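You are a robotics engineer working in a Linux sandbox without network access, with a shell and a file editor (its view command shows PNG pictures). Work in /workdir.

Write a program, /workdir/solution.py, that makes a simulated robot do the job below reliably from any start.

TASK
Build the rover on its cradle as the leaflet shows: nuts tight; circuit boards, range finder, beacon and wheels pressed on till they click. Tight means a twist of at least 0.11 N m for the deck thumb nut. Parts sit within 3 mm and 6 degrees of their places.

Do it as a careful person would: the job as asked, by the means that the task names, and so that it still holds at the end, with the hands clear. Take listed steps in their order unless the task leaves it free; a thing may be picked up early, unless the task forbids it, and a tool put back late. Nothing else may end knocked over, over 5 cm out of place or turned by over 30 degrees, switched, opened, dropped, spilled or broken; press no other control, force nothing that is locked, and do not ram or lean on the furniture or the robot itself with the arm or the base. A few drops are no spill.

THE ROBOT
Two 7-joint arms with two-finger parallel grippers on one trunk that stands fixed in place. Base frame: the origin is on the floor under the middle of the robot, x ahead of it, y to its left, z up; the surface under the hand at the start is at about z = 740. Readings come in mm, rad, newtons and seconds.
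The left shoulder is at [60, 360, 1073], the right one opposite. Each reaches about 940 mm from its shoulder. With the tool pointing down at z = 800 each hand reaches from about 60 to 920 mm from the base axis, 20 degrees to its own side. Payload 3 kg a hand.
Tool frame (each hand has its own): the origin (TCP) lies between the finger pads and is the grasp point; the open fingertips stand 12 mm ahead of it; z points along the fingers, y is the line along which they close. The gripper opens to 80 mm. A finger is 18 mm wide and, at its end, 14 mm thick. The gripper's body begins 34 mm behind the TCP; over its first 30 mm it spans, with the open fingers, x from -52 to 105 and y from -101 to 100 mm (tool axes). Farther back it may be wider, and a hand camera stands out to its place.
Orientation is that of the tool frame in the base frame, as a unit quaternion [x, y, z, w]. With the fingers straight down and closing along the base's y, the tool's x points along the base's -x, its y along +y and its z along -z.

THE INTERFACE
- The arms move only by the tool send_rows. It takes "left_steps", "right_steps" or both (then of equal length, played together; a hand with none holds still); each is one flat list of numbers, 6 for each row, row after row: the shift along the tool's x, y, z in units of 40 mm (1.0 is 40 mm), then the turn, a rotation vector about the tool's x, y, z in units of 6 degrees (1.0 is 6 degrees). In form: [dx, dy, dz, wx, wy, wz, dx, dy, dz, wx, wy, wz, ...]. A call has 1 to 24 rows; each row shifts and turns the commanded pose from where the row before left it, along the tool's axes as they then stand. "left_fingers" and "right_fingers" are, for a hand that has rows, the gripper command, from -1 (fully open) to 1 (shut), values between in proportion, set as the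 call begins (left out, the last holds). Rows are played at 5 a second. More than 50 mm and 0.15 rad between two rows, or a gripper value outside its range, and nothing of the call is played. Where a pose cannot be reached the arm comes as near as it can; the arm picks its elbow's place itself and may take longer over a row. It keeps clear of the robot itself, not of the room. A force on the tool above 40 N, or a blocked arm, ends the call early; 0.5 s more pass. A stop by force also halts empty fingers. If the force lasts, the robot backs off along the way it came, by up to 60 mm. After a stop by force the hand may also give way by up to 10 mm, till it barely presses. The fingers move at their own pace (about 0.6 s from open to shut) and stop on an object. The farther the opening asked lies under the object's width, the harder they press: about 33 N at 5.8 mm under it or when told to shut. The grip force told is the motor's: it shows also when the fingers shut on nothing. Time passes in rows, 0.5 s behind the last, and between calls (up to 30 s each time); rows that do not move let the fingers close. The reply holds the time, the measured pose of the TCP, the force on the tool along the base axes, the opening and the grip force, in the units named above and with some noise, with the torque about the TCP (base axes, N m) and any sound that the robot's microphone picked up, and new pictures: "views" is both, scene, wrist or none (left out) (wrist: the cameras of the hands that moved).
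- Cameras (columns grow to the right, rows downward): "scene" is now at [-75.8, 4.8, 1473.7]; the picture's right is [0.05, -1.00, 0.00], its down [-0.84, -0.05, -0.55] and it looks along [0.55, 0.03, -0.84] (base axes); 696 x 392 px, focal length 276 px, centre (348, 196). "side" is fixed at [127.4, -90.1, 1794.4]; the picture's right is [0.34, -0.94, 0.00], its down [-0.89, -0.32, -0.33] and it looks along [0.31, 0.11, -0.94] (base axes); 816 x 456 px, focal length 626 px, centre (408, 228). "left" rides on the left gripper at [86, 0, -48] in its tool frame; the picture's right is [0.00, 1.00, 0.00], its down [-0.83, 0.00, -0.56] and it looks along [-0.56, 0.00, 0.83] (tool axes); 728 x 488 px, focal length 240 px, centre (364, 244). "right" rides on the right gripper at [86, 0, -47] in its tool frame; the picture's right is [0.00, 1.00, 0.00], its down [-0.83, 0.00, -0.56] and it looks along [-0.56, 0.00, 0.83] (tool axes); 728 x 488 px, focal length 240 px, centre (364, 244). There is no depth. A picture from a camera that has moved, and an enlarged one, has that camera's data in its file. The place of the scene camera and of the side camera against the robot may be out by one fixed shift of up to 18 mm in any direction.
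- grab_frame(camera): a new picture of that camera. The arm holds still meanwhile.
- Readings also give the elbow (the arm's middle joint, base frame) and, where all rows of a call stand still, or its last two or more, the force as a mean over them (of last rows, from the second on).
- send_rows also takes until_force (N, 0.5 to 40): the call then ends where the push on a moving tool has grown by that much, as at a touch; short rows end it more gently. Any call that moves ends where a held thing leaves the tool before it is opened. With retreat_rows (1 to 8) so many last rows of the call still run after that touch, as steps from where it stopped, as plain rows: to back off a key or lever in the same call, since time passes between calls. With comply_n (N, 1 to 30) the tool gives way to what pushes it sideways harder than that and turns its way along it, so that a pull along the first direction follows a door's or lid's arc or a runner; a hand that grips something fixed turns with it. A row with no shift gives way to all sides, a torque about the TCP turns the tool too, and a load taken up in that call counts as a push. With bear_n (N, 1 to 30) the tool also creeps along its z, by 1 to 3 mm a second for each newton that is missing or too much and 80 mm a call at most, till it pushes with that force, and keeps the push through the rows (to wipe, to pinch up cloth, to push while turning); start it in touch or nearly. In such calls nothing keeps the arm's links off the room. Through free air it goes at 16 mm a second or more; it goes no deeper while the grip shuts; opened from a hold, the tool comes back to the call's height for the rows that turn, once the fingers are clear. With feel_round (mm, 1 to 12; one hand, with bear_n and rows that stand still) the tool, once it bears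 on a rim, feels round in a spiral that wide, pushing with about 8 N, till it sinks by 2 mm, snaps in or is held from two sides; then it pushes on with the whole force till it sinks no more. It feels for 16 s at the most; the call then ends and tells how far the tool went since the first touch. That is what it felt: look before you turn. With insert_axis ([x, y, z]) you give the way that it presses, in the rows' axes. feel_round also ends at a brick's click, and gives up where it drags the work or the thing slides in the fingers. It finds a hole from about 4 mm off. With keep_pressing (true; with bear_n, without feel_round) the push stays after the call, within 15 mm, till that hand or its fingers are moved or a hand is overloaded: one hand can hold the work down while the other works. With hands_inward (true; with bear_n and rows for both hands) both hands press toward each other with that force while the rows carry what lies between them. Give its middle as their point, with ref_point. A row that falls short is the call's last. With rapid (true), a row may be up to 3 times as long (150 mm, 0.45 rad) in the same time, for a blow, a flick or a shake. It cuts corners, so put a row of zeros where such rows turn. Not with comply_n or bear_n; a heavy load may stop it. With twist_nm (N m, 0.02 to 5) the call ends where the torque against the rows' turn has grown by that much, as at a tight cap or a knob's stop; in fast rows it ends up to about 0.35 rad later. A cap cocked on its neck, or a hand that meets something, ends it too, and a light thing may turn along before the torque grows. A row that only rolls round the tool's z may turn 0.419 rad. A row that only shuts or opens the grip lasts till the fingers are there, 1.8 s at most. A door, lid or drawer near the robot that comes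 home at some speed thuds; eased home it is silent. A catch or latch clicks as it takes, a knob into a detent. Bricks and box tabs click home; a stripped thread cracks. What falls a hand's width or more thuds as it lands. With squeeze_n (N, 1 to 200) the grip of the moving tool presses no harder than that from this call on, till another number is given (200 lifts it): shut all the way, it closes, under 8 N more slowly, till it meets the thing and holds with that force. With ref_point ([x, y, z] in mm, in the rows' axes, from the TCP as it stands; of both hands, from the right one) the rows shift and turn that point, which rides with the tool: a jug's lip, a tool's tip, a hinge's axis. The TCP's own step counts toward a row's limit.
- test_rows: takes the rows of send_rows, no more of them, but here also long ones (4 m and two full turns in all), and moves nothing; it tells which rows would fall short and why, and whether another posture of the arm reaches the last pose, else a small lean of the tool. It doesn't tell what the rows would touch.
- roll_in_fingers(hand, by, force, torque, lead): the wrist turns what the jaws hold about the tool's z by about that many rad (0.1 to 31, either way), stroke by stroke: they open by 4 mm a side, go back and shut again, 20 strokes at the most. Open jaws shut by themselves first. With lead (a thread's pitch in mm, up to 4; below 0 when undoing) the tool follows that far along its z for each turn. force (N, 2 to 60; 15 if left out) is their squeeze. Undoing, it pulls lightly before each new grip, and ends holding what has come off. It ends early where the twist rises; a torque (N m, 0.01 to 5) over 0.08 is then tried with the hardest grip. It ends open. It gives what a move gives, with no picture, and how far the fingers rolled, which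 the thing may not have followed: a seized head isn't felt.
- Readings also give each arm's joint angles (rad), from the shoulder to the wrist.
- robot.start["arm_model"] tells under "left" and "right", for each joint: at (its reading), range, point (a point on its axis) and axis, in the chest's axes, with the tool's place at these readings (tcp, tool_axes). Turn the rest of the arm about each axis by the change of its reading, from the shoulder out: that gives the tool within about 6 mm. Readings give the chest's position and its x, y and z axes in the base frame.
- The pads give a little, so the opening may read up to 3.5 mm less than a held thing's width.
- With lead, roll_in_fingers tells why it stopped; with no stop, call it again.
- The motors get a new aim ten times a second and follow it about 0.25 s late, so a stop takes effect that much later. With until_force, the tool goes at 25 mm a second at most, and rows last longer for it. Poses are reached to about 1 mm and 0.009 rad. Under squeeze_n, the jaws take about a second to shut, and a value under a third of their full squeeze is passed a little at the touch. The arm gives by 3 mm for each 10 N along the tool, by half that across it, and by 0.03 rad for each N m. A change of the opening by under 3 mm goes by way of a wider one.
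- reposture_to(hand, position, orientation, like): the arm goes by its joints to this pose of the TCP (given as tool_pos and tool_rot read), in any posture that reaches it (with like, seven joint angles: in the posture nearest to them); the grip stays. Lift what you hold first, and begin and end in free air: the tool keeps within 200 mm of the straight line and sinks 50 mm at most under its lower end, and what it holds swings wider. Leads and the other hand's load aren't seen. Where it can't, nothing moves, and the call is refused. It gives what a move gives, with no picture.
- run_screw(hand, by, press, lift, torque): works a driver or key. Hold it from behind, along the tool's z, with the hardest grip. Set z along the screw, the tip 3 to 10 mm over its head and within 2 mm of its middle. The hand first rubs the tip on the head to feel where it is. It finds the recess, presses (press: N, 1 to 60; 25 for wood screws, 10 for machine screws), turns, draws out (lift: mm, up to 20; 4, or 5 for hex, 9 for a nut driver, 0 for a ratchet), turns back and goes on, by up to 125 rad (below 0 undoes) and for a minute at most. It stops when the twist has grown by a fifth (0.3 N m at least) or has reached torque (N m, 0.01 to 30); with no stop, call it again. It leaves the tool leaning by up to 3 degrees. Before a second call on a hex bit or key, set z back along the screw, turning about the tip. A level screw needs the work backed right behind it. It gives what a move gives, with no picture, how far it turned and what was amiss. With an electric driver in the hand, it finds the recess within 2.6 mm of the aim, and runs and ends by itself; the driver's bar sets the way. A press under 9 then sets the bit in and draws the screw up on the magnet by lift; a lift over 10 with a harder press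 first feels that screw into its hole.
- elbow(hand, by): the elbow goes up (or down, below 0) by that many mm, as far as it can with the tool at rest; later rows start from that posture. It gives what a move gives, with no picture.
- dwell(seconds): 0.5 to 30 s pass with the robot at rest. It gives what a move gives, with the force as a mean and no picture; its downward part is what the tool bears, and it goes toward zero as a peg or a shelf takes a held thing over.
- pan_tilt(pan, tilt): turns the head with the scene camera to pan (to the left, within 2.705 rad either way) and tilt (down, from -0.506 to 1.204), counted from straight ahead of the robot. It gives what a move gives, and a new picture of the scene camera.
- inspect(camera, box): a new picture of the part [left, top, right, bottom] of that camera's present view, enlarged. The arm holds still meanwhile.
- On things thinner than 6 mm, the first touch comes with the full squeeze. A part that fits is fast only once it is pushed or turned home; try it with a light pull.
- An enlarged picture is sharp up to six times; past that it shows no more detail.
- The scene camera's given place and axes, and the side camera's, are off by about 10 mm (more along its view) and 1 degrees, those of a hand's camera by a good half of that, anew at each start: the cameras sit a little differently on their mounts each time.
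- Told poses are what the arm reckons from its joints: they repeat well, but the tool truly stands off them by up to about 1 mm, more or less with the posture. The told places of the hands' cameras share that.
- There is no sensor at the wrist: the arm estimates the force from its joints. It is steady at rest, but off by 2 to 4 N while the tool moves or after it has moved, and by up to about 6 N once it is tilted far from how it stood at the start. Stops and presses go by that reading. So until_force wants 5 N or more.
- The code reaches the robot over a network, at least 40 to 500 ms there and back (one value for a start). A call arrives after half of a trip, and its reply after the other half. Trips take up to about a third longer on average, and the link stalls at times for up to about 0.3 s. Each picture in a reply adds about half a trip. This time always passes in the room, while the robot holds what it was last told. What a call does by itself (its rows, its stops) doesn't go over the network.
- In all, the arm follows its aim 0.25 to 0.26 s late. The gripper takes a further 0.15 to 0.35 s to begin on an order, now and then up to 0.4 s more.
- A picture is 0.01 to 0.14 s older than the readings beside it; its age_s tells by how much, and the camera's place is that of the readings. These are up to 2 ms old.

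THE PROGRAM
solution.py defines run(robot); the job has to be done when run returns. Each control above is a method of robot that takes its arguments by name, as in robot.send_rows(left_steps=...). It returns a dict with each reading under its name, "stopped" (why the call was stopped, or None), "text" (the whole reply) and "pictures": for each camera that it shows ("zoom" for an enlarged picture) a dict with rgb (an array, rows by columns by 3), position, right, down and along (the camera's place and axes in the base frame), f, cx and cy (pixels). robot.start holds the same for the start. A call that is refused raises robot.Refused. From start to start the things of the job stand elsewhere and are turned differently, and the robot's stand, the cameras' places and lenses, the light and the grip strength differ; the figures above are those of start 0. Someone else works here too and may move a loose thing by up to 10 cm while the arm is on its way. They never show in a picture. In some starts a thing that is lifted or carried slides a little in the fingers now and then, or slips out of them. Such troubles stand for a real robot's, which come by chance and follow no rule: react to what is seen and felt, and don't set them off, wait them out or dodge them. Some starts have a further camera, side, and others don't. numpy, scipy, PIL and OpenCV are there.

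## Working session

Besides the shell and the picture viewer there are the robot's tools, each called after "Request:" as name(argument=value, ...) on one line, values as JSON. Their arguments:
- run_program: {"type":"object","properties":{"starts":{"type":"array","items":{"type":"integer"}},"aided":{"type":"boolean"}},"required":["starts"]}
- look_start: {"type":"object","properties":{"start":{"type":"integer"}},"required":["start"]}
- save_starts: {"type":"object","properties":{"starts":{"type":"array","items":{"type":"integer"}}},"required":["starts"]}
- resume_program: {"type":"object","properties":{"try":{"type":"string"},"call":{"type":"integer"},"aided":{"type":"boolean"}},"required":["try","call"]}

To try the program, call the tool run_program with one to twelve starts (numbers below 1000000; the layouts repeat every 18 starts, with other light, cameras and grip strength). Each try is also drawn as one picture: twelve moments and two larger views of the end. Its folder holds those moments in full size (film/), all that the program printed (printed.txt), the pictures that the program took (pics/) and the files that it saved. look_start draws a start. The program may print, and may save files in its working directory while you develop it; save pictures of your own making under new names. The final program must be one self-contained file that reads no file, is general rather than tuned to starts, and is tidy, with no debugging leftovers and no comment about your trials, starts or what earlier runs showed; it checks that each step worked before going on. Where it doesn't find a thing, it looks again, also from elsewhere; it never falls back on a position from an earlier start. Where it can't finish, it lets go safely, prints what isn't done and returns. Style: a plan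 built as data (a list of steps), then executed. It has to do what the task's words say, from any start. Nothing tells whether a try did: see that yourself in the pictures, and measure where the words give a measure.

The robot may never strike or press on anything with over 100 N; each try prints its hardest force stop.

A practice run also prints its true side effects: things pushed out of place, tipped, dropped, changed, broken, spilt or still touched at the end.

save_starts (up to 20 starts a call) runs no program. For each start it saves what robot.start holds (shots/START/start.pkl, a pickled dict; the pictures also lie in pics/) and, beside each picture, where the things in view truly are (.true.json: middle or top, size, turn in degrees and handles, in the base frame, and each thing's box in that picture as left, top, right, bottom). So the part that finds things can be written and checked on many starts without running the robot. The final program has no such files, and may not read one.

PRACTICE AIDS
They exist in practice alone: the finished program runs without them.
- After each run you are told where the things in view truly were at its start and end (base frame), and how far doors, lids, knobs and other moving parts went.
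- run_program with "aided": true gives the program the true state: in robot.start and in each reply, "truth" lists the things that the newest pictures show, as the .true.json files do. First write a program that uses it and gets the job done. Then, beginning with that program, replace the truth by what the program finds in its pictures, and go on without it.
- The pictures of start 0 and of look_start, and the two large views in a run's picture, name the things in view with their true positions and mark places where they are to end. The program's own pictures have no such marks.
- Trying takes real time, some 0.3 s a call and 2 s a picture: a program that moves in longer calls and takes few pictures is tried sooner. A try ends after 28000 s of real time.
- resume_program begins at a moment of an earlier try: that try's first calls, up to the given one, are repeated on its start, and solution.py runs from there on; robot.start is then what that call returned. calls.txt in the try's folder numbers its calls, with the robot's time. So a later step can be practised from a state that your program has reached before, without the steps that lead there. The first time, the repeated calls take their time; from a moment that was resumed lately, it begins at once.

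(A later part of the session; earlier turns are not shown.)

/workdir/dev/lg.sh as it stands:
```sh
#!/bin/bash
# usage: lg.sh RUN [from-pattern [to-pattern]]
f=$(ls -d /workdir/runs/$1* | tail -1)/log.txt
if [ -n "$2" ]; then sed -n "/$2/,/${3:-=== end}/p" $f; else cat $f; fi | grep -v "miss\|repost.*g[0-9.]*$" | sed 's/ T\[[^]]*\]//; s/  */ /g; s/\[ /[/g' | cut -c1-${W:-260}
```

```bash
cd /workdir; cat src/e_arm.py src/f_plan.py
```

```text
# ----------------------------------------------------------------------------
# The arms
# ----------------------------------------------------------------------------

class Trouble(Exception):
    """A step did not go as it should."""


class Lost(Trouble):
    """A part is not where it was thought to be."""


class Link:
    """The robot, with its latest readings."""

    def __init__(self, robot):
        self.robot, self.readings = robot, dict(robot.start)

    def call(self, control, **arguments):
        try:
            reply = getattr(self.robot, control)(**arguments)
        except self.robot.Refused as refusal:
            raise Trouble(f"{control} was refused: {refusal}") from None
        self.readings.update(reply)
        return reply


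def pointing_down(place, yaw=0.0, lean=0.0):
    """A tool pose with the fingers down; a lean above zero raises the camera's side."""
    return shift(*place) @ turn(Z, yaw) @ turn(Y, 180 + lean)


class Arm:
    ROW_SHIFT, ROW_TURN = 40.0, np.radians(6)

    def __init__(self, link, name, side):
        self.link, self.name, self.side = link, name, side
        start = link.readings
        model = start["arm_model"][name]
        chest = frame(start["chest position"], np.array(start["chest axes"]).T)
        self.rest, self.limits = np.array(model["at"]), np.array(model["range"]).T
        self.pivots, self.axes = moved(chest, model["point"]), unit(np.array(model["axis"]) @ chest[:3, :3].T)
        self.flange = chest @ frame(model["tcp"], Rotation.from_matrix(np.array(model["tool_axes"]).T).as_matrix())
        self.lens = start["pictures"][name]
        self.mount, self.light = MOUNT, np.zeros(3)
        self.home = pointing_down((400, 400 * side, 1180), -25 * side)

    def reading(self, what):
        return self.link.readings[f"{self.name}_{what}"]

    @property
    def pose(self):
        return frame(self.reading("tool_pos"), Rotation.from_quat(self.reading("tool_rot")).as_matrix())

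    @property
    def joints(self):
        return np.array(self.reading("joint angles"))

    @property
    def opening(self):
        return self.reading("gripper_width")

    def forward(self, joints):
        """For rows of joint angles: the tool poses, and each joint's place and axis."""
        chain = np.tile(np.eye(4), (len(joints), 1, 1))
        places, axes = [], []
        for pivot, axis, angle in zip(self.pivots, self.axes, (joints - self.rest).T):
            places.append(chain[:, :3, :3] @ pivot + chain[:, :3, 3])
            axes.append(chain[:, :3, :3] @ axis)
            chain[:, :3, :3] = chain[:, :3, :3] @ Rotation.from_rotvec(np.outer(angle, axis)).as_matrix()
            chain[:, :3, 3] = places[-1] - chain[:, :3, :3] @ pivot
        return chain @ self.flange, np.stack(places, 1), np.stack(axes, 1)

    def solve(self, poses, near=None):
        """Joint angles with the elbow up for each tool pose, and a strain (infinite where out of reach)."""
        poses = np.reshape(poses, (-1, 4, 4))
        low, high = self.limits + [[0.1, 0.1, 0.1, 0.4, 0.1, 0.25, 0.1], [-0.1] * 7]
        if near is None:
            joints = np.tile([0, 0.3, 0, 2.0, 0, 0.9, 0], (len(poses), 1))
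            outward = poses[:, :3, 3] - 200 * poses[:, :3, 2] - self.pivots[0]
            joints[:, 0] = self.axes[0, 2] * np.arctan2(outward[:, 1], outward[:, 0])
            tools, _, axes = self.forward(joints)
            have, want = tools[:, :3, 1], poses[:, :3, 1]
            roll = np.arctan2((np.cross(have, want) * axes[:, 6]).sum(1), (have * want).sum(1))
            middle = (low[6] + high[6]) / 2
            joints[:, 6] = (roll - middle + np.pi) % (2 * np.pi) - np.pi + middle
        else:
            joints = np.array(np.broadcast_to(near, (len(poses), 7)))
        for settle in np.arange(20) >= 14:
            tools, places, axes = self.forward(joints)
            miss = np.c_[(poses - tools)[:, :3, 3] / 300,
                         Rotation.from_matrix(poses[:, :3, :3] @ tools[:, :3, :3].transpose(0, 2, 1)).as_rotvec()]
            slopes = np.concatenate([np.cross(axes, tools[:, None, :3, 3] - places) / 300, axes], 2)
            normal, pull = slopes @ slopes.transpose(0, 2, 1) + 1e-3 * np.eye(7), slopes @ miss[..., None]
            normal[:, 2, 2] += 0.01
            pull[:, 2, 0] -= 0.0 if settle else 0.01 * joints[:, 2]
            step = np.linalg.solve(normal, pull)[..., 0]
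            joints = np.clip(joints + step / np.maximum(1, 2 * np.abs(step).max(1, keepdims=True)), low, high)
        room = np.minimum(joints - low, high - joints)
        strain = ((1 - room / [0.3, 0.3, 0.3, 0.3, 0.3, 0.4, 0.6]).clip(0) ** 2).sum(1) + joints[:, 2] ** 2 + 0.3 * joints[:, 4] ** 2
        return joints, np.where((np.linalg.norm(miss, axis=1) < 0.004) & (np.abs(joints[:, 2]) < 0.6), strain, np.inf)

    def swing(self, pose, joints):
        """Goes through free air by the joints."""
        return self.link.call("reposture_to", hand=self.name, position=pose[:3, 3].tolist(), like=joints.tolist(),
                              orientation=Rotation.from_matrix(pose[:3, :3]).as_quat().tolist())

    def rows(self, rows, opening=None, **options):
        if opening is not None:
            options[self.name + "_fingers"] = float(np.clip(1 - opening / 40, -1, 1))
        return self.link.call("send_rows", **{self.name + "_steps": np.ravel(rows).tolist()}, **options)

    def glide(self, pose, stride=25.0, **options):
        """Goes straight to the pose, by so many mm a row at the most."""
        twist = twist_between(self.pose, pose)
        count = int(np.clip(np.ceil(max(np.linalg.norm(twist[:3]) / stride, np.linalg.norm(twist[3:]) / 0.1)), 1, 24))
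        axes = [nudged(self.pose, twist * i / count)[:3, :3] for i in range(count)]
        return self.rows([np.r_[twist[:3] @ a / self.ROW_SHIFT, twist[3:] @ a / self.ROW_TURN] / count for a in axes], **options)

    def jaws(self, opening, **options):
        return self.rows(np.zeros(6), opening, **options)

    def bear(self, way, force, seconds, **options):
        """Pushes along a direction of the base frame."""
        return self.rows(np.zeros((round(5 * seconds), 6)), bear_n=force, insert_axis=(way @ self.pose[:3, :3]).tolist(), **options)

    def look(self, points=None, rim=0.0):
        """A picture from the hand's camera: all of it, or enlarged to the points and so many mm round them."""
        if points is None:
            picture = self.link.call("grab_frame", camera=self.name)["pictures"][self.name]
        else:
            whole = np.array(self.lens["rgb"].shape[1::-1])
            local = moved(inverse(self.pose @ self.mount), np.reshape(points, (-1, 3)))
            scale = self.lens["f"] / local[:, 2:].clip(10)
            low, high = (end((self.lens["cx"], self.lens["cy"]) + scale * (local[:, :2] + sign * rim), axis=0).clip(0, whole)
                         for end, sign in ((np.min, -1), (np.max, 1)))
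            half = whole / 2 * max(((high - low) / whole).max(), 1 / 6)
            middle = np.clip((low + high) / 2, half, whole - half)
            box = np.round(np.r_[middle - half, middle + half]).astype(int).tolist()
            picture = self.link.call("inspect", camera=self.name, box=box)["pictures"]["zoom"]
        axes = Rotation.from_matrix(np.array([picture[k] for k in ("right", "down", "along")]).T).as_matrix()
        tool = frame(self.reading("tool_pos"), axes @ MOUNT[:3, :3].T)
        return View(picture, tool, self.mount, self.opening)


# ----------------------------------------------------------------------------
# Choosing grips and paths
# ----------------------------------------------------------------------------


def leading_points(shape, fine, coarse, limit):
    """Points on a part of the hand: close together ahead of a limit along the tool, wider apart behind it."""
    ahead, behind = shape.skin(fine), shape.skin(coarse)
    return np.vstack([ahead[ahead[:, 2] > limit], behind[behind[:, 2] <= limit]])


FINGER_POINTS, HAND_POINTS = leading_points(FINGER, 2.5, 5, 6), leading_points(HAND, 9, 22, -85)
PAD = np.array([(x, z) for x in range(-8, 9) for z in np.arange(-4.5, 12) if abs(x) + z < 18.5])
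PICK_SPARE, RELEASE_SPARE = 7.0, 5.0
LEANS = range(-100, 101, 5)


def finger_points(*openings):
    return np.vstack([moved(pose, FINGER_POINTS) for opening in openings for pose in finger_poses(min(opening, 80))])


def raised(tool, by):
    """The tool pose moved upward, as far as that is possible without pushing along the line on which the fingers close."""
    across = tool[..., :3, 1]
    higher = tool.copy()
    higher[..., :3, 3] += by * unit(Z - across * across[..., 2:])
    return higher


class Relief:
    """The heights on the bench, mm by mm, in layers that are widened by ever greater margins."""

    def __init__(self, scene, without=()):
        self.corner, self.size = scene.bench[:2, 3] - (400, 800), np.array([1000, 1600])
        heights, self.layers, widened = np.zeros(self.size, np.float32), {}, 0
        for shape, pose in [(shape, scene.bench) for shape in (ROOM, TABLE, FIXTURES)] + scene.standing(without):
            self.paint(heights, shape, shift(*-self.corner) @ pose)
        for margin in (1, 3, 6, 13):
            heights = cv2.dilate(heights, cv2.getStructuringElement(cv2.MORPH_ELLIPSE, (2 * (margin - widened) + 1,) * 2))
            self.layers[margin], widened = heights, margin

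    def paint(self, heights, shape, pose):
        normals = shape.normals @ pose[:3, :3].T
        planes = np.c_[normals, shape.offsets + normals @ pose[:3, 3]]
        for hull, (a, b) in zip(shape.hulls, shape.spans):
            points = moved(pose, hull)
            cells = points[:, :2].round().astype(np.int32)
            low, high = cells.min(0).clip(0, self.size - 1), cells.max(0).clip(0, self.size - 1) + 1
            x, y = np.ogrid[low[0]:high[0], low[1]:high[1]]
            top = np.full(high - low, points[:, 2].max(), np.float32)
            for nx, ny, nz, offset in planes[a:b][planes[a:b, 2] > 0.1]:
                np.minimum(top, (offset - nx * x - ny * y) / nz, out=top)
            inside = cv2.fillConvexPoly(np.zeros(top.shape, np.uint8), cv2.convexHull((cells - low)[:, ::-1].copy()), 1)
            area = heights[low[0]:high[0], low[1]:high[1]]
            np.maximum(area, top * inside, out=area)

    def headroom(self, points, *margins):
        """For sets of points and each margin: how far the lowest stays above whatever comes that near sideways."""
        i, j = ((points[..., k] - self.corner[k] + 0.5).astype(np.int32).clip(0, self.size[k] - 1) for k in (0, 1))
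        cells = i * self.size[1] + j
        return np.array([(points[..., 2] - self.layers[margin].take(cells)).min(-1) for margin in margins])

    def crowding(self, tools, openings):
        """How tightly the hand sits among things at each tool pose; infinite where it would touch."""
        close, near, wide = self.headroom(carried(tools, finger_points(*openings)), 1, 3, 6)
        hand, easy, roomy = self.headroom(carried(tools, HAND_POINTS), 3, 6, 13)
        cost = 0.3 * (2 - close).clip(0) + 0.8 * (near < 0.6) + 0.3 * (wide < 0.6) + 0.2 * (6 - easy).clip(0, 10) + 0.4 * (roomy < 10)
        return np.where((close > 0.6) & (hand > 2), cost, np.inf)

    def clearance(self, arm, start, end, load):
        """The least headroom of the hand and its load at each stage of a move from joint angles to joint angles."""
        tools = arm.forward(np.linspace(start, end, 8 + int(25 * np.abs(end - start).max())))[0]
        tools[:, :3, 3] += (arm.pose - arm.forward(arm.joints[None])[0][0])[:3, 3]
        return self.headroom(carried(tools, np.vstack([HAND_POINTS[::2], finger_points(arm.opening)[::6], load])), 13)[0]


class Move:
    """A way to carry a part: the arm, the tool's pose on the part, and the part's pose and the joints at both ends."""

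    def __init__(self, arm, grip, width, poses, joints):
        self.arm, self.grip, self.taken, self.width, self.direct = arm, grip, grip, width, False
        (self.start, self.goal), (self.start_joints, self.goal_joints) = poses, joints

    @property
    def part(self):
        return self.arm.pose @ inverse(self.grip)

    def gripping(self):
        return -5 < self.arm.opening - self.width < 2.5

    def close_on(self, pose):
        """Notes the grip on a part at this pose; the closing fingers centre the part and turn it square to themselves."""
        part, middle = inverse(self.arm.pose) @ pose, moved(self.grip, (0, 0, 8))
        square = nudged(part, twist_between(part, inverse(self.grip)) * [0, 0, 0, 1, 0, 1])
        square[:3, 3] += moved(part, middle) * [1, 0, 1] - moved(square, middle)
        self.start, self.grip, self.taken = pose, inverse(square), inverse(square)


def slant(tools):
    """The cost of tool poses that do not point straight down."""
    lean, roll = np.degrees(np.arccos(-tools[..., 2, 2].clip(-1, 1))), np.abs(tools[..., 2, 1])
    return np.where((lean < 56) & (roll < 0.55), lean / 40 + lean.clip(0, 4) / 30 + 2 * roll, np.inf)


def grip_holds(shape, grip, width):
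    """Whether both pads bear on a stretch of the part while the rest of the hand stays off it."""
    hand = moved(grip, HAND_POINTS)
    hand = hand[np.linalg.norm(hand - shape.middle, axis=1) < shape.radius + 4]
    pads = [moved(grip, np.insert(PAD, 1, side * (width / 2 - 1.5), axis=1)) for side in SIDES]
    return (shape.distance(hand).min(initial=9) > 3 and shape.distance(moved(grip, finger_points(width + 1.6))).min() > 0
            and all((shape.distance(pad) < 0).sum() >= 12 for pad in pads))


def stances(arms, relief, tools, widths, spare):
    """For each arm: the cost of each tool pose (by grip and spin) and the joint angles there."""
    costs = slant(tools)
    costs[costs > costs.min(1, keepdims=True) + 0.6] = np.inf
    for cost, poses, width in zip(costs, tools, widths):
        some = np.isfinite(cost)
        cost[some] += relief.crowding(poses[some], (width, width + spare))
    for arm in arms:
        wrists = tools[..., :3, 3] - 200 * tools[..., :3, 2] - arm.pivots[0]
        some = np.isfinite(costs) & (np.linalg.norm(wrists, axis=-1) < 830)
        total, joints = np.full(costs.shape, np.inf), np.zeros(costs.shape + (7,))
        if some.any():
            joints[some], strain = arm.solve(tools[some])
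            total[some] = costs[some] + strain + 0.5 * arm.solve(raised(tools[some], 60), joints[some])[1]
        yield total + (-arm.side * tools[..., 1, 3] / 250).clip(0) ** 2, joints


def choose_move(arms, relief, thing, goals, leans, dislike=0.0):
    """The easiest way to bring the thing to one of the goal poses, or None; each goal may come with a cost."""
    kind = thing.kind
    starts = thing.pose @ kind.spins
    extra, grips, widths = map(np.array, zip(*[
        (0.08 * abs(depth - depths[0]) + 0.15 * (width != kind.holds[0][1]), hold @ flip @ turn(Y, 180 + lean) @ shift(z=-depth), width)
        for hold, width, depths in kind.holds for flip, lean, depth in itertools.product((UPRIGHT, HALF_TURN), leans, depths)]))
    takes, leaves = starts @ grips[:, None], goals @ grips[:, None]
    least = extra + slant(takes).min(1) + slant(leaves).min(1)
    order, best, move = list(np.argsort(least)), np.inf, None
    while order and least[order[0]] + 0.8 < best:
        batch, order = [g for g in order[:8] if least[g] < np.inf and grip_holds(kind.shape, grips[g], widths[g])], order[8:]
        for arm, (taking, first) in zip(arms, stances(arms, relief, takes[batch], widths[batch], PICK_SPARE)):
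            taking += extra[batch, None] + 0.4 * np.abs(first - arm.joints).max(-1).clip(0, 1)
            hopeful = taking.min(1) < best
            chosen, taking, first = np.array(batch, int)[hopeful], taking[hopeful], first[hopeful]
            (leaving, last), = stances([arm], relief, leaves[chosen], widths[chosen], RELEASE_SPARE)
            total = taking[..., None] + (leaving + dislike)[:, None] + 0.08 * np.abs(first[:, :, None, 6] - last[:, None, :, 6])
            if total.min(initial=np.inf) < best:
                g, i, j = np.unravel_index(total.argmin(), total.shape)
                best = total[g, i, j]
                move = Move(arm, grips[chosen[g]], widths[chosen[g]], (starts[i], goals[j]), (first[g, i], last[g, j]))
    return move


def free_spots(relief, scene, thing, arm):
    """Empty places on the board, well apart, each with a cost for tall neighbours and for being awkward to the arm."""
    spots = moved(scene.bench, np.insert(lattice(np.arange(-180, 101, 10), np.arange(-320, 321, 10)), 2, BOARD_TOP, axis=2))
    spots = spots[scene.past_board(spots) < -thing.shape.radius - 10]
    cells = tuple((spots[:, :2] - relief.corner).astype(int).T)
    room, elbow_room = (cv2.distanceTransform((relief.layers[1] < spots[0, 2] + height).astype(np.uint8), cv2.DIST_L2, 5)[cells]
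                        for height in (1, 27))
    costs = (((np.linalg.norm(spots[:, :2] - arm.pivots[0, :2], axis=1) - 520) / 200) ** 2
             + (130 - elbow_room).clip(0) / 40 + (thing.shape.radius + 40 - room).clip(0) / 20)
    chosen = []
    for i in np.argsort(costs):
        if room[i] > thing.shape.radius + 15 and all(np.linalg.norm(spots[i] - spots[j]) > 90 for j in chosen):
            chosen.append(i)
    return spots[chosen[:8]], costs[chosen[:8]]
```

```bash
cd /workdir; W=230 dev/lg.sh 014_start9 '=== controller'; grep "^===" runs/014_start9/log.txt
```

```text
=== controller after call 229 real 725s cpu 48s
 plan right controller direct=True w=56 take [424.66 -423.46 758.42] [178.2 -7.8 117.5] leave [574.36 -51.66 819.74] [-180. 0. -1.2] q=[0.54 0.53 0. 2.03 0. 0.58 -2.58] 0.1s
#232 334s send_r r 1 {'right_fingers': -0.57} -> [421.3, -425.0, 868.7] F[-1.0, 2.7, -1.7] w63.1 g0.1
 spot controller v[233] | 0.41 [422.12 -420.44 743.59] [-2.2 -5.7 120.2]
 plan right controller direct=True w=56 take [423.82 -424.64 759.86] [177.8 -5.8 120.2] leave [574.37 -51.66 822.04] [-180. 0. -1.2] q=[0.54 0.53 0. 2.03 0. 0.58 -2.58] 0.1s
#234 336s send_r r 3 -> [422.6, -425.6, 800.0] F[-3.1, 1.2, -1.1] w63.1 g0.2
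 refit controller v[233, 235] s=0.50 d=[0.06 0.27 0.99] [0.3 -0.7 0.2]
#236 338s send_r r 1 -> [422.2, -425.2, 782.6] F[-4.7, 2.0, 1.1] w63.1 g0.1
#237 339s send_r r 1 {'until_force': 8} -> [423.5, -424.3, 760.7] F[-1.5, -0.3, -0.5] w63.1 g0.0
#238 341s send_r r 1 {'right_fingers': 1.0} -> [423.7, -423.7, 760.4] F[-2.3, -0.8, -0.5] w55.5 g21.6
#239 342s send_r r 3 -> [420.8, -425.5, 819.9] F[-3.7, 1.9, -2.7] w55.5 g22.2
#241 348s send_r r 1 -> [574.6, -52.2, 866.1] F[-1.6, 0.1, -1.3] w55.3 g21.6
 refit controller v[242] s=0.43 d=[-0.39 -0.02 -0.16] [-0.2 0.6 0.2]
 rover v[242] s=0.61 d=[0.08 -0.57 -0.03] [0.1 -0.1 0.1] at [577.93 -52.29 775.23] [0.1 -0.1 -0.9]
 refit deck v[242] s=0.61 d=[-0. 0.01 -0.01] [0. -0. -0.1]
#243 349s send_r r 2 -> [575.2, -52.6, 834.0] F[-3.5, -0.5, 0.6] w55.3 g21.9
 refit controller v[244] s=0.43 d=[0.06 -0.03 -0.04] [-0. -0.2 -0.1]
 rover v[242, 244] s=0.64 d=[-0.04 -0.13 -0.06] [0.1 -0. 0. ] at [577.89 -52.42 775.17] [0.2 -0.2 -0.9]
 refit deck v[242, 244] s=0.63 d=[-0.01 -0.02 -0.01] [0.1 -0. -0. ]
#245 351s send_r r 1 -> [575.3, -52.4, 830.8] F[-3.0, -2.0, 0.0] w55.3 g21.6
#246 353s send_r r 7 {'until_force': 8} -> [575.4, -52.1, 823.3] F[-1.0, -0.5, -1.1] w55.3 g22.0 heard: snap STOP<row 7 (right hand): the force on the tool changed by as much as was asked> KEY heard
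#247 369s send_r r 5 {'bear_n': 25, 'insert_axis': [-0.01, 0.0, 1.0], 'feel_round': 3} -> [574.4, -51.6, 823.1] F[-1.7, 1.9, 1.5] w55.3 g21.5 the right tool went since the first touch: [-1.4, 0.2, -0.1] STOP<row 5 (right hand): it
 short 1.51 off [-0.69 1.04 0.01] [-0.6 0.2 1.3]
#248 373s send_r r 15 {'bear_n': 30, 'insert_axis': [0.0, -0.0, 1.0]} -> [575.7, -51.1, 823.1] F[-10.0, -4.8, 29.5] w55.5 g21.7
 short 1.51 off [0.61 1.54 0.01] [-0.6 0. 1.5]
#249 375s send_r r 1 {'right_fingers': -0.52} -> [575.8, -51.2, 823.2] F[-1.6, 1.5, -1.1] w61.4 g0.1
#250 376s send_r r 2 -> [575.4, -52.3, 853.5] F[-4.0, 0.6, -1.9] w61.4 g0.0
 rover v[251] s=0.58 d=[0.43 -0.02 -0. ] [-0.2 -0.1 0.8] at [578.31 -52.44 775.17] [0.1 -0.2 -0.1]
 refit deck v[251] s=0.66 d=[-0.01 0. 0.01] [-0.1 -0. 0.1]
 refit controller v[251] s=0.45 d=[0.29 -0.11 1.48] [-0.2 -0.1 0.2]
 SEATED [0.29 -0.11 1.48] [-0.2 -0.1 0.2]
=== shield after call 251 real 876s cpu 52s
 plan right shield direct=True w=54 take [385.89 -278.29 766.92] [-180. 0. -148.9] leave [573.77 -52.55 838.19] [-179.9 0.4 179.9] q=[0.54 0.49 -0. 2.04 -0.01 0.6 0.55] 0.3s
#253 381s send_r r 1 {'right_fingers': -0.52} -> [385.8, -278.2, 877.1] F[-2.9, 0.3, -1.8] w61.4 g0.0
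 spot shield v[254] | 0.51 [382.06 -281.69 747.51] [-0.1 0.7 30.7]
 plan right shield direct=True w=54 take [383.55 -280.8 770.03] [-180. -10. -149.3] leave [575.58 -52.55 840.95] [-179.9 -9.6 179.9] q=[0.52 0.54 0. 1.9 0.11 0.84 0.44] 0.3s
#255 383s send_r r 3 -> [383.2, -281.0, 810.1] F[-2.4, 0.5, 0.4] w61.4 g0.0
 refit shield v[254, 256] s=0.54 d=[0.02 0.17 -0.01] [-0.1 0.3 0.1]
#257 385s send_r r 1 -> [383.8, -280.5, 791.9] F[-2.1, 1.6, 0.1] w61.4 g0.1
#258 386s send_r r 1 {'until_force': 8} -> [384.0, -281.0, 769.5] F[-2.7, 0.3, -2.1] w61.4 g0.2
#259 388s send_r r 1 {'right_fingers': 1.0} -> [384.1, -280.8, 769.5] F[-2.0, 0.6, -1.6] w53.4 g21.7
#260 389s send_r r 3 -> [383.4, -281.3, 829.9] F[-1.4, 0.6, -0.5] w53.4 g21.9
#262 392s send_r r 1 -> [575.3, -53.8, 886.7] F[-3.6, 1.7, -2.1] w53.4 g21.6
 refit shield v[263] s=0.54 d=[0.18 0.03 -0.21] [0.2 0.2 -0.1]
 rover v[263] s=0.51 d=[-1.36 -0.27 -0.18] [-0.1 0.2 -0.1] at [576.95 -52.71 774.99] [-0. -0.1 -0.2]
 refit controller v[263] s=0.48 d=[-0.02 0.04 -0.02] [0. 0. -0.1]
#264 394s send_r r 2 -> [575.0, -52.3, 852.9] F[-4.1, 0.8, -0.5] w53.4 g21.7
 refit shield v[265] s=0.54 d=[-0.09 0.01 0.06] [-0.1 -0. -0. ]
 rover v[263, 265] s=0.56 d=[-0.19 0.02 -0.04] [-0. 0.2 0.1] at [576.76 -52.68 774.96] [-0. 0.1 -0.1]
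 refit controller v[263, 265] s=0.49 d=[-0.01 -0.01 0.03] [0. 0.1 -0.1]
#266 396s send_r r 1 -> [574.4, -52.4, 850.9] F[-3.6, 0.7, -0.7] w53.4 g21.5
#267 398s send_r r 7 {'until_force': 8} -> [575.2, -52.4, 840.7] F[-2.3, 1.4, 0.4] w53.4 g22.0 heard: snap STOP<row 7 (right hand): the force on the tool changed by as much as was asked> KEY heard
#268 405s send_r r 5 {'bear_n': 25, 'insert_axis': [-0.17, -0.0, 0.99], 'feel_round': 3} -> [574.2, -53.5, 840.8] F[-1.3, 0.4, 2.7] w53.4 g21.8 the right tool went since the first touch: [-1.1, -1.3, 0.1] STOP<row 5 (right hand): 
 short 0.40 off [-0.53 -0.81 0. ] [-0.1 0.1 -0.3]
#269 407s send_r r 1 {'right_fingers': -0.48} -> [574.2, -53.5, 840.7] F[-1.3, -0.1, 1.4] w59.3 g0.0
#270 408s send_r r 2 -> [574.1, -53.6, 885.6] F[-0.5, 1.3, -0.8] w59.3 g0.0
 rover v[271] s=0.61 d=[-0.66 -0.78 0.29] [0. -0. -0.2] at [576.11 -53.46 775.24] [-0. 0.1 -0.2]
 refit controller v[271] s=0.44 d=[-0.06 0.07 0.03] [0.1 0. -0.1]
 refit shield v[271] s=0.55 d=[0.14 0.02 0.09] [-0.1 0.1 0. ]
 SEATED [0.14 0.02 0.09] [-0.1 0.1 0. ]
=== beacon after call 271 real 973s cpu 56s
 plan right beacon direct=True w=22 take [470.49 91.48 768.13] [180. 0. 168.3] leave [641.7 -54.01 822.39] [-180. -0.1 149.6] q=[0.48 0.66 0. 1.78 0. 0.7 1.01] 0.2s
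#273 411s send_r r 1 {'right_fingers': 0.28} -> [470.8, 91.7, 878.2] F[-1.4, 0.2, -2.2] w29.3 g0.1
 spot beacon v[274] | 0.50 [469.38 90.14 746.78] [-0.4 -2.2 1.9]
 plan right beacon direct=True w=22 take [469.37 90.15 768.13] [180. 0. 167.1] leave [641.7 -54.01 822.39] [-180. -0.1 149.6] q=[0.48 0.66 0. 1.78 0. 0.7 1.01] 0.2s
#275 413s send_r r 3 -> [469.6, 90.6, 808.2] F[-2.2, 0.7, -1.3] w29.3 g0.0
 refit beacon v[274, 276] s=0.41 d=[-0.52 0.14 1.8 ] [-1. -3.1 4.4]
#277 414s send_r r 1 -> [468.0, 90.4, 791.7] F[-1.7, 0.0, -0.1] w29.3 g0.0
#278 416s send_r r 1 {'until_force': 8} -> [469.2, 89.5, 769.7] F[-2.0, 1.4, -1.6] w29.3 g0.1
#279 417s send_r r 1 {'right_fingers': 1.0} -> [469.2, 89.4, 769.7] F[-1.8, 0.4, -1.8] w20.1 g21.6
#280 418s send_r r 3 -> [469.4, 89.7, 829.5] F[-2.3, -1.3, -1.0] w20.1 g21.8
#283 422s send_r r 1 -> [643.0, -55.6, 869.4] F[-2.8, 1.7, -2.6] w20.1 g21.9
 refit beacon v[284] s=0.46 d=[0.23 -0.06 -0.52] [-0.4 -0.3 0. ]
 rover v[284] s=0.64 d=[0.89 0.24 -0.2 ] [0.1 -0.2 0.1] at [576.99 -53.22 775.05] [0.1 -0.1 -0.2]
 refit deck v[284] s=0.70 d=[0.08 -0.06 -0.06] [0. -0. -0.]
#285 424s send_r r 2 -> [642.7, -54.4, 836.0] F[-3.2, 0.5, -1.1] w20.1 g21.8
 refit beacon v[286] s=0.41 d=[0.12 -0.06 0.96] [-1.6 -3.5 0.1]
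 rover v[284, 286] s=0.62 d=[-0.18 0.06 0.16] [-0. 0.1 0. ] at [576.82 -53.15 775.21] [0.1 0. -0.2]
 refit deck v[284, 286] s=0.65 d=[0.15 -0.09 0.01] [-0. 0.1 0.1]
#287 425s send_r r 1 -> [643.0, -54.9, 833.6] F[-2.4, 0.3, -0.6] w20.1 g22.3
#288 428s send_r r 8 {'until_force': 8} -> [644.8, -54.8, 823.2] F[-2.6, 0.8, -0.7] w20.1 g22.3 heard: snap STOP<row 8 (right hand): the force on the tool changed by as much as was asked> KEY heard
#289 434s send_r r 5 {'bear_n': 25, 'insert_axis': [-0.07, 0.0, 1.0], 'feel_round': 3} -> [643.4, -55.2, 823.1] F[-2.8, -0.7, 0.2] w20.1 g21.3 the right tool went since the first touch: [-1.4, -0.5, 0.0] STOP<row 5 (right hand): i
 short 1.49 off [-0.64 -0.54 0. ] [0.3 -0.4 -0.3]
#290 438s send_r r 15 {'bear_n': 30, 'insert_axis': [-0.07, -0.0, 1.0]} -> [644.9, -54.1, 821.2] F[-11.8, -5.1, 28.8] w20.3 g22.1
 short -0.42 off [0.86 0.55 0.01] [0.6 -0.8 -0.1]
#291 440s send_r r 1 {'right_fingers': 0.32} -> [644.8, -54.2, 821.4] F[-3.0, -1.2, -0.3] w27.4 g0.2
#292 441s send_r r 2 -> [643.8, -55.9, 850.8] F[-3.2, -0.1, -0.4] w27.4 g0.0
 rover v[293] s=0.55 d=[0.86 0.77 0.04] [0. -0.1 -0.2] at [577.68 -52.38 775.25] [0.1 -0.1 -0.3]
 refit deck v[293] s=0.67 d=[-0.17 -0.2 0.03] [0.2 -0.1 0.1]
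 refit beacon v[293] s=0.41 d=[0.63 -0.22 0.29] [-1.5 -1.4 -0.6]
 SEATED [0.63 -0.22 0.29] [-1.5 -1.4 -0. ]
=== range finder after call 293 real 1076s cpu 58s
 plan left finder direct=True w=19 take [572.5 46.13 778.15] [-180. 0. 85.6] leave [509.67 -52.61 832.42] [179.9 -0.4 89.6] q=[0.74 0.53 -0. 1.98 -0.01 0.63 -0.83] 0.1s
#296 449s send_r l 1 {'left_fingers': 0.35} -> [572.8, 46.1, 888.0] F[-1.0, -1.0, -0.1] w25.6 g0.0
 spot finder v[297] | 0.36 [572.23 44.33 748.6 ] [0.2 -1.6 -4.9]
 plan left finder direct=True w=19 take [570.74 44.46 778.15] [180. 0. 85.1] leave [509.67 -52.61 832.42] [179.9 -0.4 89.6] q=[0.74 0.53 -0. 1.98 -0.01 0.63 -0.83] 0.1s
#298 450s send_r l 3 -> [570.6, 44.2, 818.8] F[-1.0, -0.7, 0.4] w25.6 g0.1
 refit finder v[297, 299] s=0.51 d=[-1.17 -0.41 0.88] [-0.1 0.1 -0.1]
#300 452s send_r l 1 -> [569.4, 44.1, 800.8] F[0.3, -0.4, 0.8] w25.6 g0.0
#301 453s send_r l 1 {'until_force': 8} -> [569.3, 44.2, 779.0] F[0.2, 0.3, 0.1] w25.6 g0.1
#302 455s send_r l 1 {'left_fingers': 1.0} -> [569.7, 44.0, 778.9] F[0.9, 0.0, 0.4] w18.6 g22.1
#303 456s send_r l 3 -> [569.4, 44.5, 837.9] F[0.0, -1.4, 0.7] w18.6 g22.0
#306 459s send_r l 1 -> [509.6, -52.7, 879.9] F[0.0, 0.8, 0.6] w18.6 g21.6
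 refit finder v[307] s=0.50 d=[0.04 -0.43 -0.11] [-0.2 0.1 0.1]
 rover v[307] s=0.52 d=[0.16 0.03 0.25] [0. -0.1 0.2] at [577.84 -52.35 775.5 ] [0.1 -0.2 -0.2]
 refit deck v[307] s=0.69 d=[0.15 0.17 0.02] [-0.1 0.1 -0.1]
#308 460s send_r l 2 -> [510.0, -52.7, 846.1] F[-0.3, 0.0, 1.0] w18.6 g21.8
 refit finder v[309] s=0.49 d=[-0.05 0.18 -0.03] [0.2 0.1 -0.1]
 rover v[307, 309] s=0.51 d=[0.13 -0.11 -0.05] [0. -0. 0.1] at [577.97 -52.46 775.45] [0.1 -0.2 -0.1]
 refit deck v[307, 309] s=0.66 d=[0.12 -0.01 0.03] [-0.1 0.1 -0.1]
#310 462s send_r l 1 -> [509.6, -52.2, 844.0] F[-0.5, -1.3, 0.0] w18.6 g22.4
#311 464s send_r l 8 {'until_force': 8} -> [510.0, -52.1, 832.9] F[-1.6, 1.0, 7.4] w18.6 g21.8 heard: snap KEY heard
#312 472s send_r l 5 {'bear_n': 25, 'insert_axis': [0.01, -0.01, 1.0], 'feel_round': 3} -> [508.2, -53.0, 832.9] F[-0.9, -1.0, 2.8] w18.6 g22.4 the left tool went since the first touch: [-2.2, -0.8, 0.0] STOP<row 5 (left hand): it
 short 0.15 off [-1.93 -0.73 0. ] [-0.2 0.2 -0.2]
#313 473s send_r l 1 {'left_fingers': 0.4} -> [508.2, -53.0, 832.8] F[-1.2, -1.4, 0.3] w23.8 g0.1
#314 474s send_r l 2 -> [507.4, -52.6, 876.5] F[-0.4, -0.4, 1.1] w23.8 g0.1
 rover v[315] s=0.50 d=[-2.37 -0.46 -0.03] [0. 0. -0.1] at [575.59 -52.92 775.42] [0.2 -0.2 -0.2]
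 refit deck v[315] s=0.70 d=[0.09 0.16 0.06] [-0. 0.1 -0.1]
 refit finder v[315] s=0.52 d=[-0.03 -0.15 -0.05] [-0.3 -0.4 0. ]
 SEATED [-0.03 -0.15 -0.05] [-0.3 -0.4 0. ]
=== left wheel after call 315 real 1179s cpu 62s
 plan right wheel direct=True w=59 take [640.11 100.23 783.01] [180. -0.2 -89.9] leave [626.78 11.62 789.43] [-179.9 0.1 -90.3] q=[0.58 0.78 -0. 1.67 -0. 0.69 -0.99] 0.2s
#318 482s send_r r 1 {'right_fingers': -0.65} -> [640.0, 100.8, 893.4] F[-2.9, -0.9, -0.4] w66.3 g0.2
 spot wheel v[319] | 0.55 [638.58 96.46 777.67] [89.8 -1.5 -0.7]
 plan right wheel direct=True w=59 take [638.58 96.46 779.92] [-180. -0.2 -90.7] leave [626.78 11.62 789.43] [-179.9 0.1 -90.3] q=[0.58 0.78 -0. 1.67 -0. 0.69 -0.99] 0.2s
#320 483s send_r r 3 -> [639.3, 96.0, 819.8] F[-1.7, 0.4, -2.0] w66.3 g0.1
 refit wheel v[319, 321] s=0.47 d=[0.04 -0.27 1.43] [-0.1 -3.7 0. ]
#322 485s send_r r 1 -> [638.6, 96.2, 803.0] F[-3.1, 0.2, -1.9] w66.3 g0.0
#323 486s send_r r 1 {'until_force': 8} -> [638.6, 96.4, 781.3] F[-3.3, 0.1, 0.6] w66.3 g0.1
#324 488s send_r r 1 {'right_fingers': 1.0} -> [638.6, 96.3, 780.9] F[-3.7, -0.8, 0.5] w59.1 g21.7
#325 489s send_r r 3 -> [638.2, 96.1, 841.1] F[-3.1, 2.8, -1.0] w59.1 g21.8
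#327 491s send_r r 1 -> [627.1, 24.1, 824.5] F[-1.9, 0.3, -1.0] w59.1 g22.5
 refit wheel v[328] s=0.53 d=[-0.01 -0.06 -0.82] [0. 0.2 -0.2]
 rover v[328] s=0.56 d=[-0.18 -0.92 -0.17] [-0.3 -0. -0.1] at [575.41 -53.84 775.25] [-0.2 -0.2 -0.3]
 refit left motor v[328] s=0.45 d=[0.1 -0.19 -0.04] [-0. 0. -0.1]
#329 493s send_r r 2 -> [626.4, 25.6, 788.5] F[-4.4, 1.5, -1.5] w59.1 g22.0
 refit wheel v[330] s=0.42 d=[0.04 -0.47 -0.19] [-0.7 0.7 -0.2]
 rover v[328, 330] s=0.44 d=[0.03 -0.09 0.21] [-0. 0.1 0.1] at [575.44 -53.94 775.46] [-0.2 -0.1 -0.2]
 refit left motor v[328, 330] s=0.00 d=[0. 0. 0.] [0. 0. 0.]
#331 494s send_r r 1 -> [627.0, 23.5, 789.4] F[-4.1, 1.5, -0.6] w59.1 g22.0
#332 496s send_r r 8 {'until_force': 8} -> [626.9, 10.0, 790.5] F[-1.1, 7.4, -0.7] w59.1 g21.9 heard: snap KEY heard
#333 506s send_r r 5 {'bear_n': 25, 'insert_axis': [1.0, 0.0, -0.02], 'feel_round': 3} -> [626.1, -67.2, 792.8] F[-3.2, 10.6, -1.8] w59.1 g21.6 the right tool went since the first touch: [-0.8, -77.2, 2.3]
 short -78.03 off [-0.1 -0.24 2.88] [4.1 -0.1 -3.7]
#334 508s send_r r 1 {'right_fingers': -0.6} -> [626.2, -67.2, 792.7] F[-4.2, 0.2, -2.9] w64.0 g0.1
#335 509s send_r r 2 -> [625.9, -72.1, 835.8] F[-1.7, 3.0, -1.9] w64.0 g0.2
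 rover v[336] s=0.02 d=[0. 0. 0.] [0. 0. 0.] at [575.44 -53.94 775.46] [-0.2 -0.1 -0.2]
 refit wheel v[336] s=0.02 d=[0.01 -2.26 -0.53] [0.1 0.4 -0.1]
 !! TROUBLE the part is not home
#337 510s send_r r 2 -> [625.3, -72.2, 875.5] F[-2.0, 0.0, -2.3] w64.0 g0.1
 plan NONE wheel [626.81 8.19 785.41] [-180. 89.8 -90.5]
 plan NONE wheel [641.27 -198.42 777.01] [180. 89.3 -90. ]
 !! TROUBLE no grip is within reach
 plan NONE wheel [626.81 8.19 785.41] [-180. 89.8 -90.5]
 plan NONE wheel [641.27 -198.42 777.01] [180. 89.3 -90. ]
 !! TROUBLE no grip is within reach
#340 519s send_r l 1 {'left_fingers': -1.0} -> [550.0, 240.4, 1071.5] F[-1.1, -1.4, -0.4] w80.0 g0.0
#348 528s send_r r 1 {'right_fingers': -1.0} -> [550.1, -338.3, 1071.1] F[-3.0, 0.1, -1.4] w80.0 g0.2
 spot deck v[342, 343]
 spot wheel v[342, 343] | 0.52 [623.83 -277.88 777.11] [89.8 2. 177.8]
 spot shield v[342, 343]
 spot battery v[342, 343]
 spot controller v[342, 343]
 spot motor v[342, 343]
 spot beacon v[342, 343] | 0.24 [670.25 -88.51 760.66] [91.1 88.8 -46.6]
 spot finder v[342, 343]
 spot nut v[342, 343] | 0.49 [472.21 -429.96 739.39] [-0.1 -0.4 3.5] | 0.49 [749.3 -297.07 739.38] [-1.1 1.4 1.2] | 0.47 [437.63 -150.1 747.38] [-3.3 -1.8 3.3] | 0.45 [415.38 -226.77 747.36] [-2.9 -2.1 -4.4]
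 spot spacer v[342, 343] | 0.46 [371.41 -383.61 747.59] [-134.7 70.9 -43.4] | 0.36 [368.27 -430.15 745.49] [-89.2 88. -1.8]
 plan NONE wheel [626.81 8.19 785.41] [-180. 89.8 -90.5]
 plan NONE wheel [623.83 -277.88 776.96] [0. 89.8 87.8]
 !! TROUBLE no grip is within reach
 plan NONE wheel [626.81 8.19 785.41] [-180. 89.8 -90.5]
 plan NONE wheel [623.83 -277.88 776.96] [0. 89.8 87.8]
 !! TROUBLE no grip is within reach
 plan NONE wheel [626.81 8.19 785.41] [-180. 89.8 -90.5]
 plan NONE wheel [623.83 -277.88 776.96] [0. 89.8 87.8]
 !! TROUBLE no grip is within reach
#356 550s send_r l 1 {'left_fingers': -1.0} -> [549.9, 240.1, 1071.6] F[-1.5, -1.0, 0.1] w80.0 g0.0
#364 558s send_r r 1 {'right_fingers': -1.0} -> [549.5, -338.2, 1071.6] F[-3.0, -0.4, -1.3] w80.0 g0.1
 spot deck v[358, 359]
 spot wheel v[358, 359] | 0.52 [623.67 -277.55 777.53] [90.4 -2.5 -2.2]
 spot shield v[358, 359]
 spot battery v[358, 359]
 spot controller v[358, 359]
 spot motor v[358, 359]
 spot beacon v[358, 359] | 0.26 [638.25 -83.4 759.26] [174.7 82.5 140.5]
 spot finder v[358, 359]
 spot nut v[358, 359] | 0.50 [472.1 -429.8 739.39] [-0.1 -0.6 2. ] | 0.48 [749.3 -296.8 739.38] [-1. 0.9 2.3] | 0.47 [415.12 -226.32 747.32] [-2.5 -1.8 8.9] | 0.46 [437.29 -149.67 747.36] [-2.9 -1.3 1.9]
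 spot spacer v[358, 359] | 0.46 [371.47 -383.2 748.12] [129.5 71.1 -138.4] | 0.35 [368.05 -429.91 745.49] [-125.7 87.4 -37.7]
 plan NONE wheel [626.81 8.19 785.41] [-180. 89.8 -90.5]
 plan NONE wheel [623.67 -277.55 776.98] [-0. 89.6 87.8]
 !! TROUBLE no grip is within reach
 plan NONE wheel [626.81 8.19 785.41] [-180. 89.8 -90.5]
 plan NONE wheel [623.67 -277.55 776.98] [-0. 89.6 87.8]
 !! TROUBLE no grip is within reach
 plan NONE wheel [626.81 8.19 785.41] [-180. 89.8 -90.5]
 plan NONE wheel [623.67 -277.55 776.98] [-0. 89.6 87.8]
 !! TROUBLE no grip is within reach
#372 580s send_r l 1 {'left_fingers': -1.0} -> [550.3, 239.9, 1071.5] F[-0.6, -0.4, -0.3] w80.0 g0.0
#380 588s send_r r 1 {'right_fingers': -1.0} -> [549.4, -338.6, 1071.6] F[-3.9, 0.2, 0.4] w80.0 g0.1
 spot deck v[374, 375]
 spot wheel v[374, 375] | 0.52 [623.27 -277.36 777.59] [90.5 2.5 -2.2]
 spot shield v[374, 375]
 spot battery v[374, 375]
 spot controller v[374, 375]
 spot motor v[374, 375]
 spot beacon v[374, 375] | 0.24 [669.84 -87.41 760.52] [-146.5 88.8 77.2]
 spot finder v[374, 375]
 spot nut v[374, 375] | 0.50 [471.92 -429.75 739.4 ] [-0.6 -0.6 -1.8] | 0.48 [749.19 -296.56 739.41] [-0.8 -0. -1.4] | 0.48 [414.94 -226.11 747.34] [-1.4 -1.9 -1. ] | 0.47 [436.91 -149.55 747.36] [-2.9 -0.4 -7.4]
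 spot spacer v[374, 375] | 0.45 [372.06 -382.82 749.68] [178.1 77.6 -90.1] | 0.36 [367.85 -429.9 745.48] [-115.1 87.9 -26.3]
 plan NONE wheel [626.81 8.19 785.41] [-180. 89.8 -90.5]
 plan NONE wheel [623.27 -277.36 776.99] [0. 89.5 87.7]
 !! TROUBLE no grip is within reach
 plan NONE wheel [626.81 8.19 785.41] [-180. 89.8 -90.5]
 plan NONE wheel [623.27 -277.36 776.99] [0. 89.5 87.7]
 !! TROUBLE no grip is within reach
 plan NONE wheel [626.81 8.19 785.41] [-180. 89.8 -90.5]
 plan NONE wheel [623.27 -277.36 776.99] [0. 89.5 87.7]
 !! TROUBLE no grip is within reach
Traceback (most recent call last):
 File "solution.py", line 1656, in run
 else: _run(robot)
 ~~~~^^^^^^^
 File "solution.py", line 1531, in run
 builder.fit_part(step)
 ~~~~~~~~~~~~~~~~^^^^^^
 File "solution.py", line 1634, in fit_part
 _fit_part(self, step)
 ~~~~~~~~~^^^^^^^^^^^^
 File "solution.py", line 1523, in fit_part
 raise trouble or Trouble("the part could not be brought to its place")
 File "solution.py", line 1517, in fit_part
 self.pick(step, *self.choose(step))
 ~~~~~~~~~~~^^^^^^
 File "solution.py", line 1308, in choose
 raise Trouble("no grip is within reach")
<run_path>.Trouble: no grip is within reach

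=== end real 1486s cpu 108s
=== battery after call 27 real 71s cpu 19s
=== left motor after call 47 real 124s cpu 22s
=== right motor after call 67 real 167s cpu 26s
=== rear left spacer after call 87 real 211s cpu 29s
=== rear right spacer after call 107 real 264s cpu 33s
=== front left spacer after call 169 real 566s cpu 40s
=== front right spacer after call 189 real 618s cpu 42s
=== deck after call 209 real 680s cpu 45s
=== controller after call 229 real 725s cpu 48s
=== shield after call 251 real 876s cpu 52s
=== beacon after call 271 real 973s cpu 56s
=== range finder after call 293 real 1076s cpu 58s
=== left wheel after call 315 real 1179s cpu 62s
=== end real 1486s cpu 108s
```

```bash
cd /workdir; ls runs/014_start9 runs/014_start9/film | head -40; for r in 014_start4 014_start9; do echo $r; grep -h "heard\|SEATED\|^===\|TROUBLE" runs/$r/log.txt | sed 's/ T\[[^]]*\]//; s/  */ /g; s/\[ /[/g' | cut -c1-170 | uniq | head -70; done
```

```text
runs/014_start9:
calls.txt
film
film.png
log.txt
my
pics
printed.txt
solution.py
state_107.pkl
state_169.pkl
state_189.pkl
state_209.pkl
state_229.pkl
state_251.pkl
state_27.pkl
state_271.pkl
state_293.pkl
state_315.pkl
state_47.pkl
state_67.pkl
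state_87.pkl

runs/014_start9/film:
00_0s.png
01_24s.png
02_62s.png
03_85s.png
04_112s.png
05_141s.png
06_201s.png
07_250s.png
08_310s.png
09_389s.png
10_483s.png
11_589s.png
014_start4
=== battery after call 27 real 75s cpu 18s
 SEATED [0.07 -0.07 0.44] [-0.1 0.1 0.1]
=== left motor after call 47 real 135s cpu 22s
 SEATED [0.47 0.06 -0.1 ] [0.4 0.3 0. ]
=== right motor after call 66 real 176s cpu 25s
 SEATED [-0. 0.11 0.11] [-0.4 0.1 -0.1]
=== rear left spacer after call 85 real 219s cpu 28s
 SEATED [-0.14 -0.33 0.28] [0.3 -0.9 -0. ]
=== rear right spacer after call 105 real 277s cpu 31s
 SEATED [0.22 0.4 0.97] [0. -0.2 -0. ]
=== front left spacer after call 125 real 333s cpu 35s
 SEATED [-0.36 0.11 0.37] [0.1 0.3 -0. ]
=== front right spacer after call 145 real 385s cpu 38s
 !! TROUBLE the grip missed
 SEATED [-0.59 0.12 1.09] [-0.1 0.1 0. ]
=== deck after call 212 real 548s cpu 60s
 SEATED [0.42 0.28 -0.1 ] [-0. -0.3 0. ]
=== controller after call 234 real 619s cpu 64s
#251 346s send_r r 6 {'until_force': 8} -> [530.6, -151.8, 822.2] F[1.5, -0.5, 1.5] w69.6 g25.2 heard: snap STOP<row 6 (right hand): the force on the tool changed by as m
 SEATED [0.07 -0.07 1.53] [-0.1 0.2 -0.1]
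=== shield after call 256 real 736s cpu 69s
#272 380s send_r r 7 {'until_force': 8} -> [526.8, -150.4, 837.5] F[0.4, -1.2, 1.3] w53.3 g24.5 heard: snap STOP<row 7 (right hand): the force on the tool changed by as m
 SEATED [-0.06 0.03 -0.06] [0. -0.5 -0. ]
=== beacon after call 276 real 809s cpu 73s
#292 409s send_r r 8 {'until_force': 8} -> [596.8, -151.2, 822.4] F[0.5, -1.2, 3.0] w20.6 g24.7 heard: snap STOP<row 8 (right hand): the force on the tool changed by as m
 SEATED [0.36 -0.25 0.93] [-1.5 -2.3 -0. ]
=== range finder after call 296 real 913s cpu 75s
#312 443s send_r r 7 {'until_force': 8} -> [462.8, -150.8, 832.3] F[1.2, -1.1, 1.2] w18.7 g24.7 heard: snap STOP<row 7 (right hand): the force on the tool changed by as m
 SEATED [-0.15 0.13 -0.11] [0.2 -0. 0.1]
=== left wheel after call 316 real 1006s cpu 78s
 !! TROUBLE no grip is within reach
=== end real 1161s cpu 110s
014_start9
=== battery after call 27 real 71s cpu 19s
 SEATED [-0.17 -0.2 0.56] [-0.2 -0.1 -0.2]
=== left motor after call 47 real 124s cpu 22s
 SEATED [-0.15 -0.02 -0.28] [-0. 0.1 -0.1]
=== right motor after call 67 real 167s cpu 26s
 SEATED [-0.32 -0.03 0.42] [-0.5 0.4 0.2]
=== rear left spacer after call 87 real 211s cpu 29s
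 SEATED [-0.01 -0.16 0.88] [-0.2 -0.2 -0. ]
=== rear right spacer after call 107 real 264s cpu 33s
 !! TROUBLE the part does not go in
 SEATED [-0.19 0.43 1.13] [-0.1 -0.9 0. ]
=== front left spacer after call 169 real 566s cpu 40s
 SEATED [-0.64 -0.12 0.97] [-0. 0.4 0. ]
=== front right spacer after call 189 real 618s cpu 42s
 SEATED [-0.04 0.21 0.84] [0. 0.2 0. ]
=== deck after call 209 real 680s cpu 45s
 SEATED [-0.47 -0.01 0.28] [0. 0.1 -0.2]
=== controller after call 229 real 725s cpu 48s
#246 353s send_r r 7 {'until_force': 8} -> [575.4, -52.1, 823.3] F[-1.0, -0.5, -1.1] w55.3 g22.0 heard: snap STOP<row 7 (right hand): the force on the tool changed by as 
 SEATED [0.29 -0.11 1.48] [-0.2 -0.1 0.2]
=== shield after call 251 real 876s cpu 52s
#267 398s send_r r 7 {'until_force': 8} -> [575.2, -52.4, 840.7] F[-2.3, 1.4, 0.4] w53.4 g22.0 heard: snap STOP<row 7 (right hand): the force on the tool changed by as mu
 SEATED [0.14 0.02 0.09] [-0.1 0.1 0. ]
=== beacon after call 271 real 973s cpu 56s
#288 428s send_r r 8 {'until_force': 8} -> [644.8, -54.8, 823.2] F[-2.6, 0.8, -0.7] w20.1 g22.3 heard: snap STOP<row 8 (right hand): the force on the tool changed by as m
 SEATED [0.63 -0.22 0.29] [-1.5 -1.4 -0. ]
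=== range finder after call 293 real 1076s cpu 58s
#311 464s send_r l 8 {'until_force': 8} -> [510.0, -52.1, 832.9] F[-1.6, 1.0, 7.4] w18.6 g21.8 heard: snap KEY heard
 SEATED [-0.03 -0.15 -0.05] [-0.3 -0.4 0. ]
=== left wheel after call 315 real 1179s cpu 62s
#332 496s send_r r 8 {'until_force': 8} -> [626.9, 10.0, 790.5] F[-1.1, 7.4, -0.7] w59.1 g21.9 heard: snap KEY heard
 !! TROUBLE the part is not home
 !! TROUBLE no grip is within reach
=== end real 1486s cpu 108s
```

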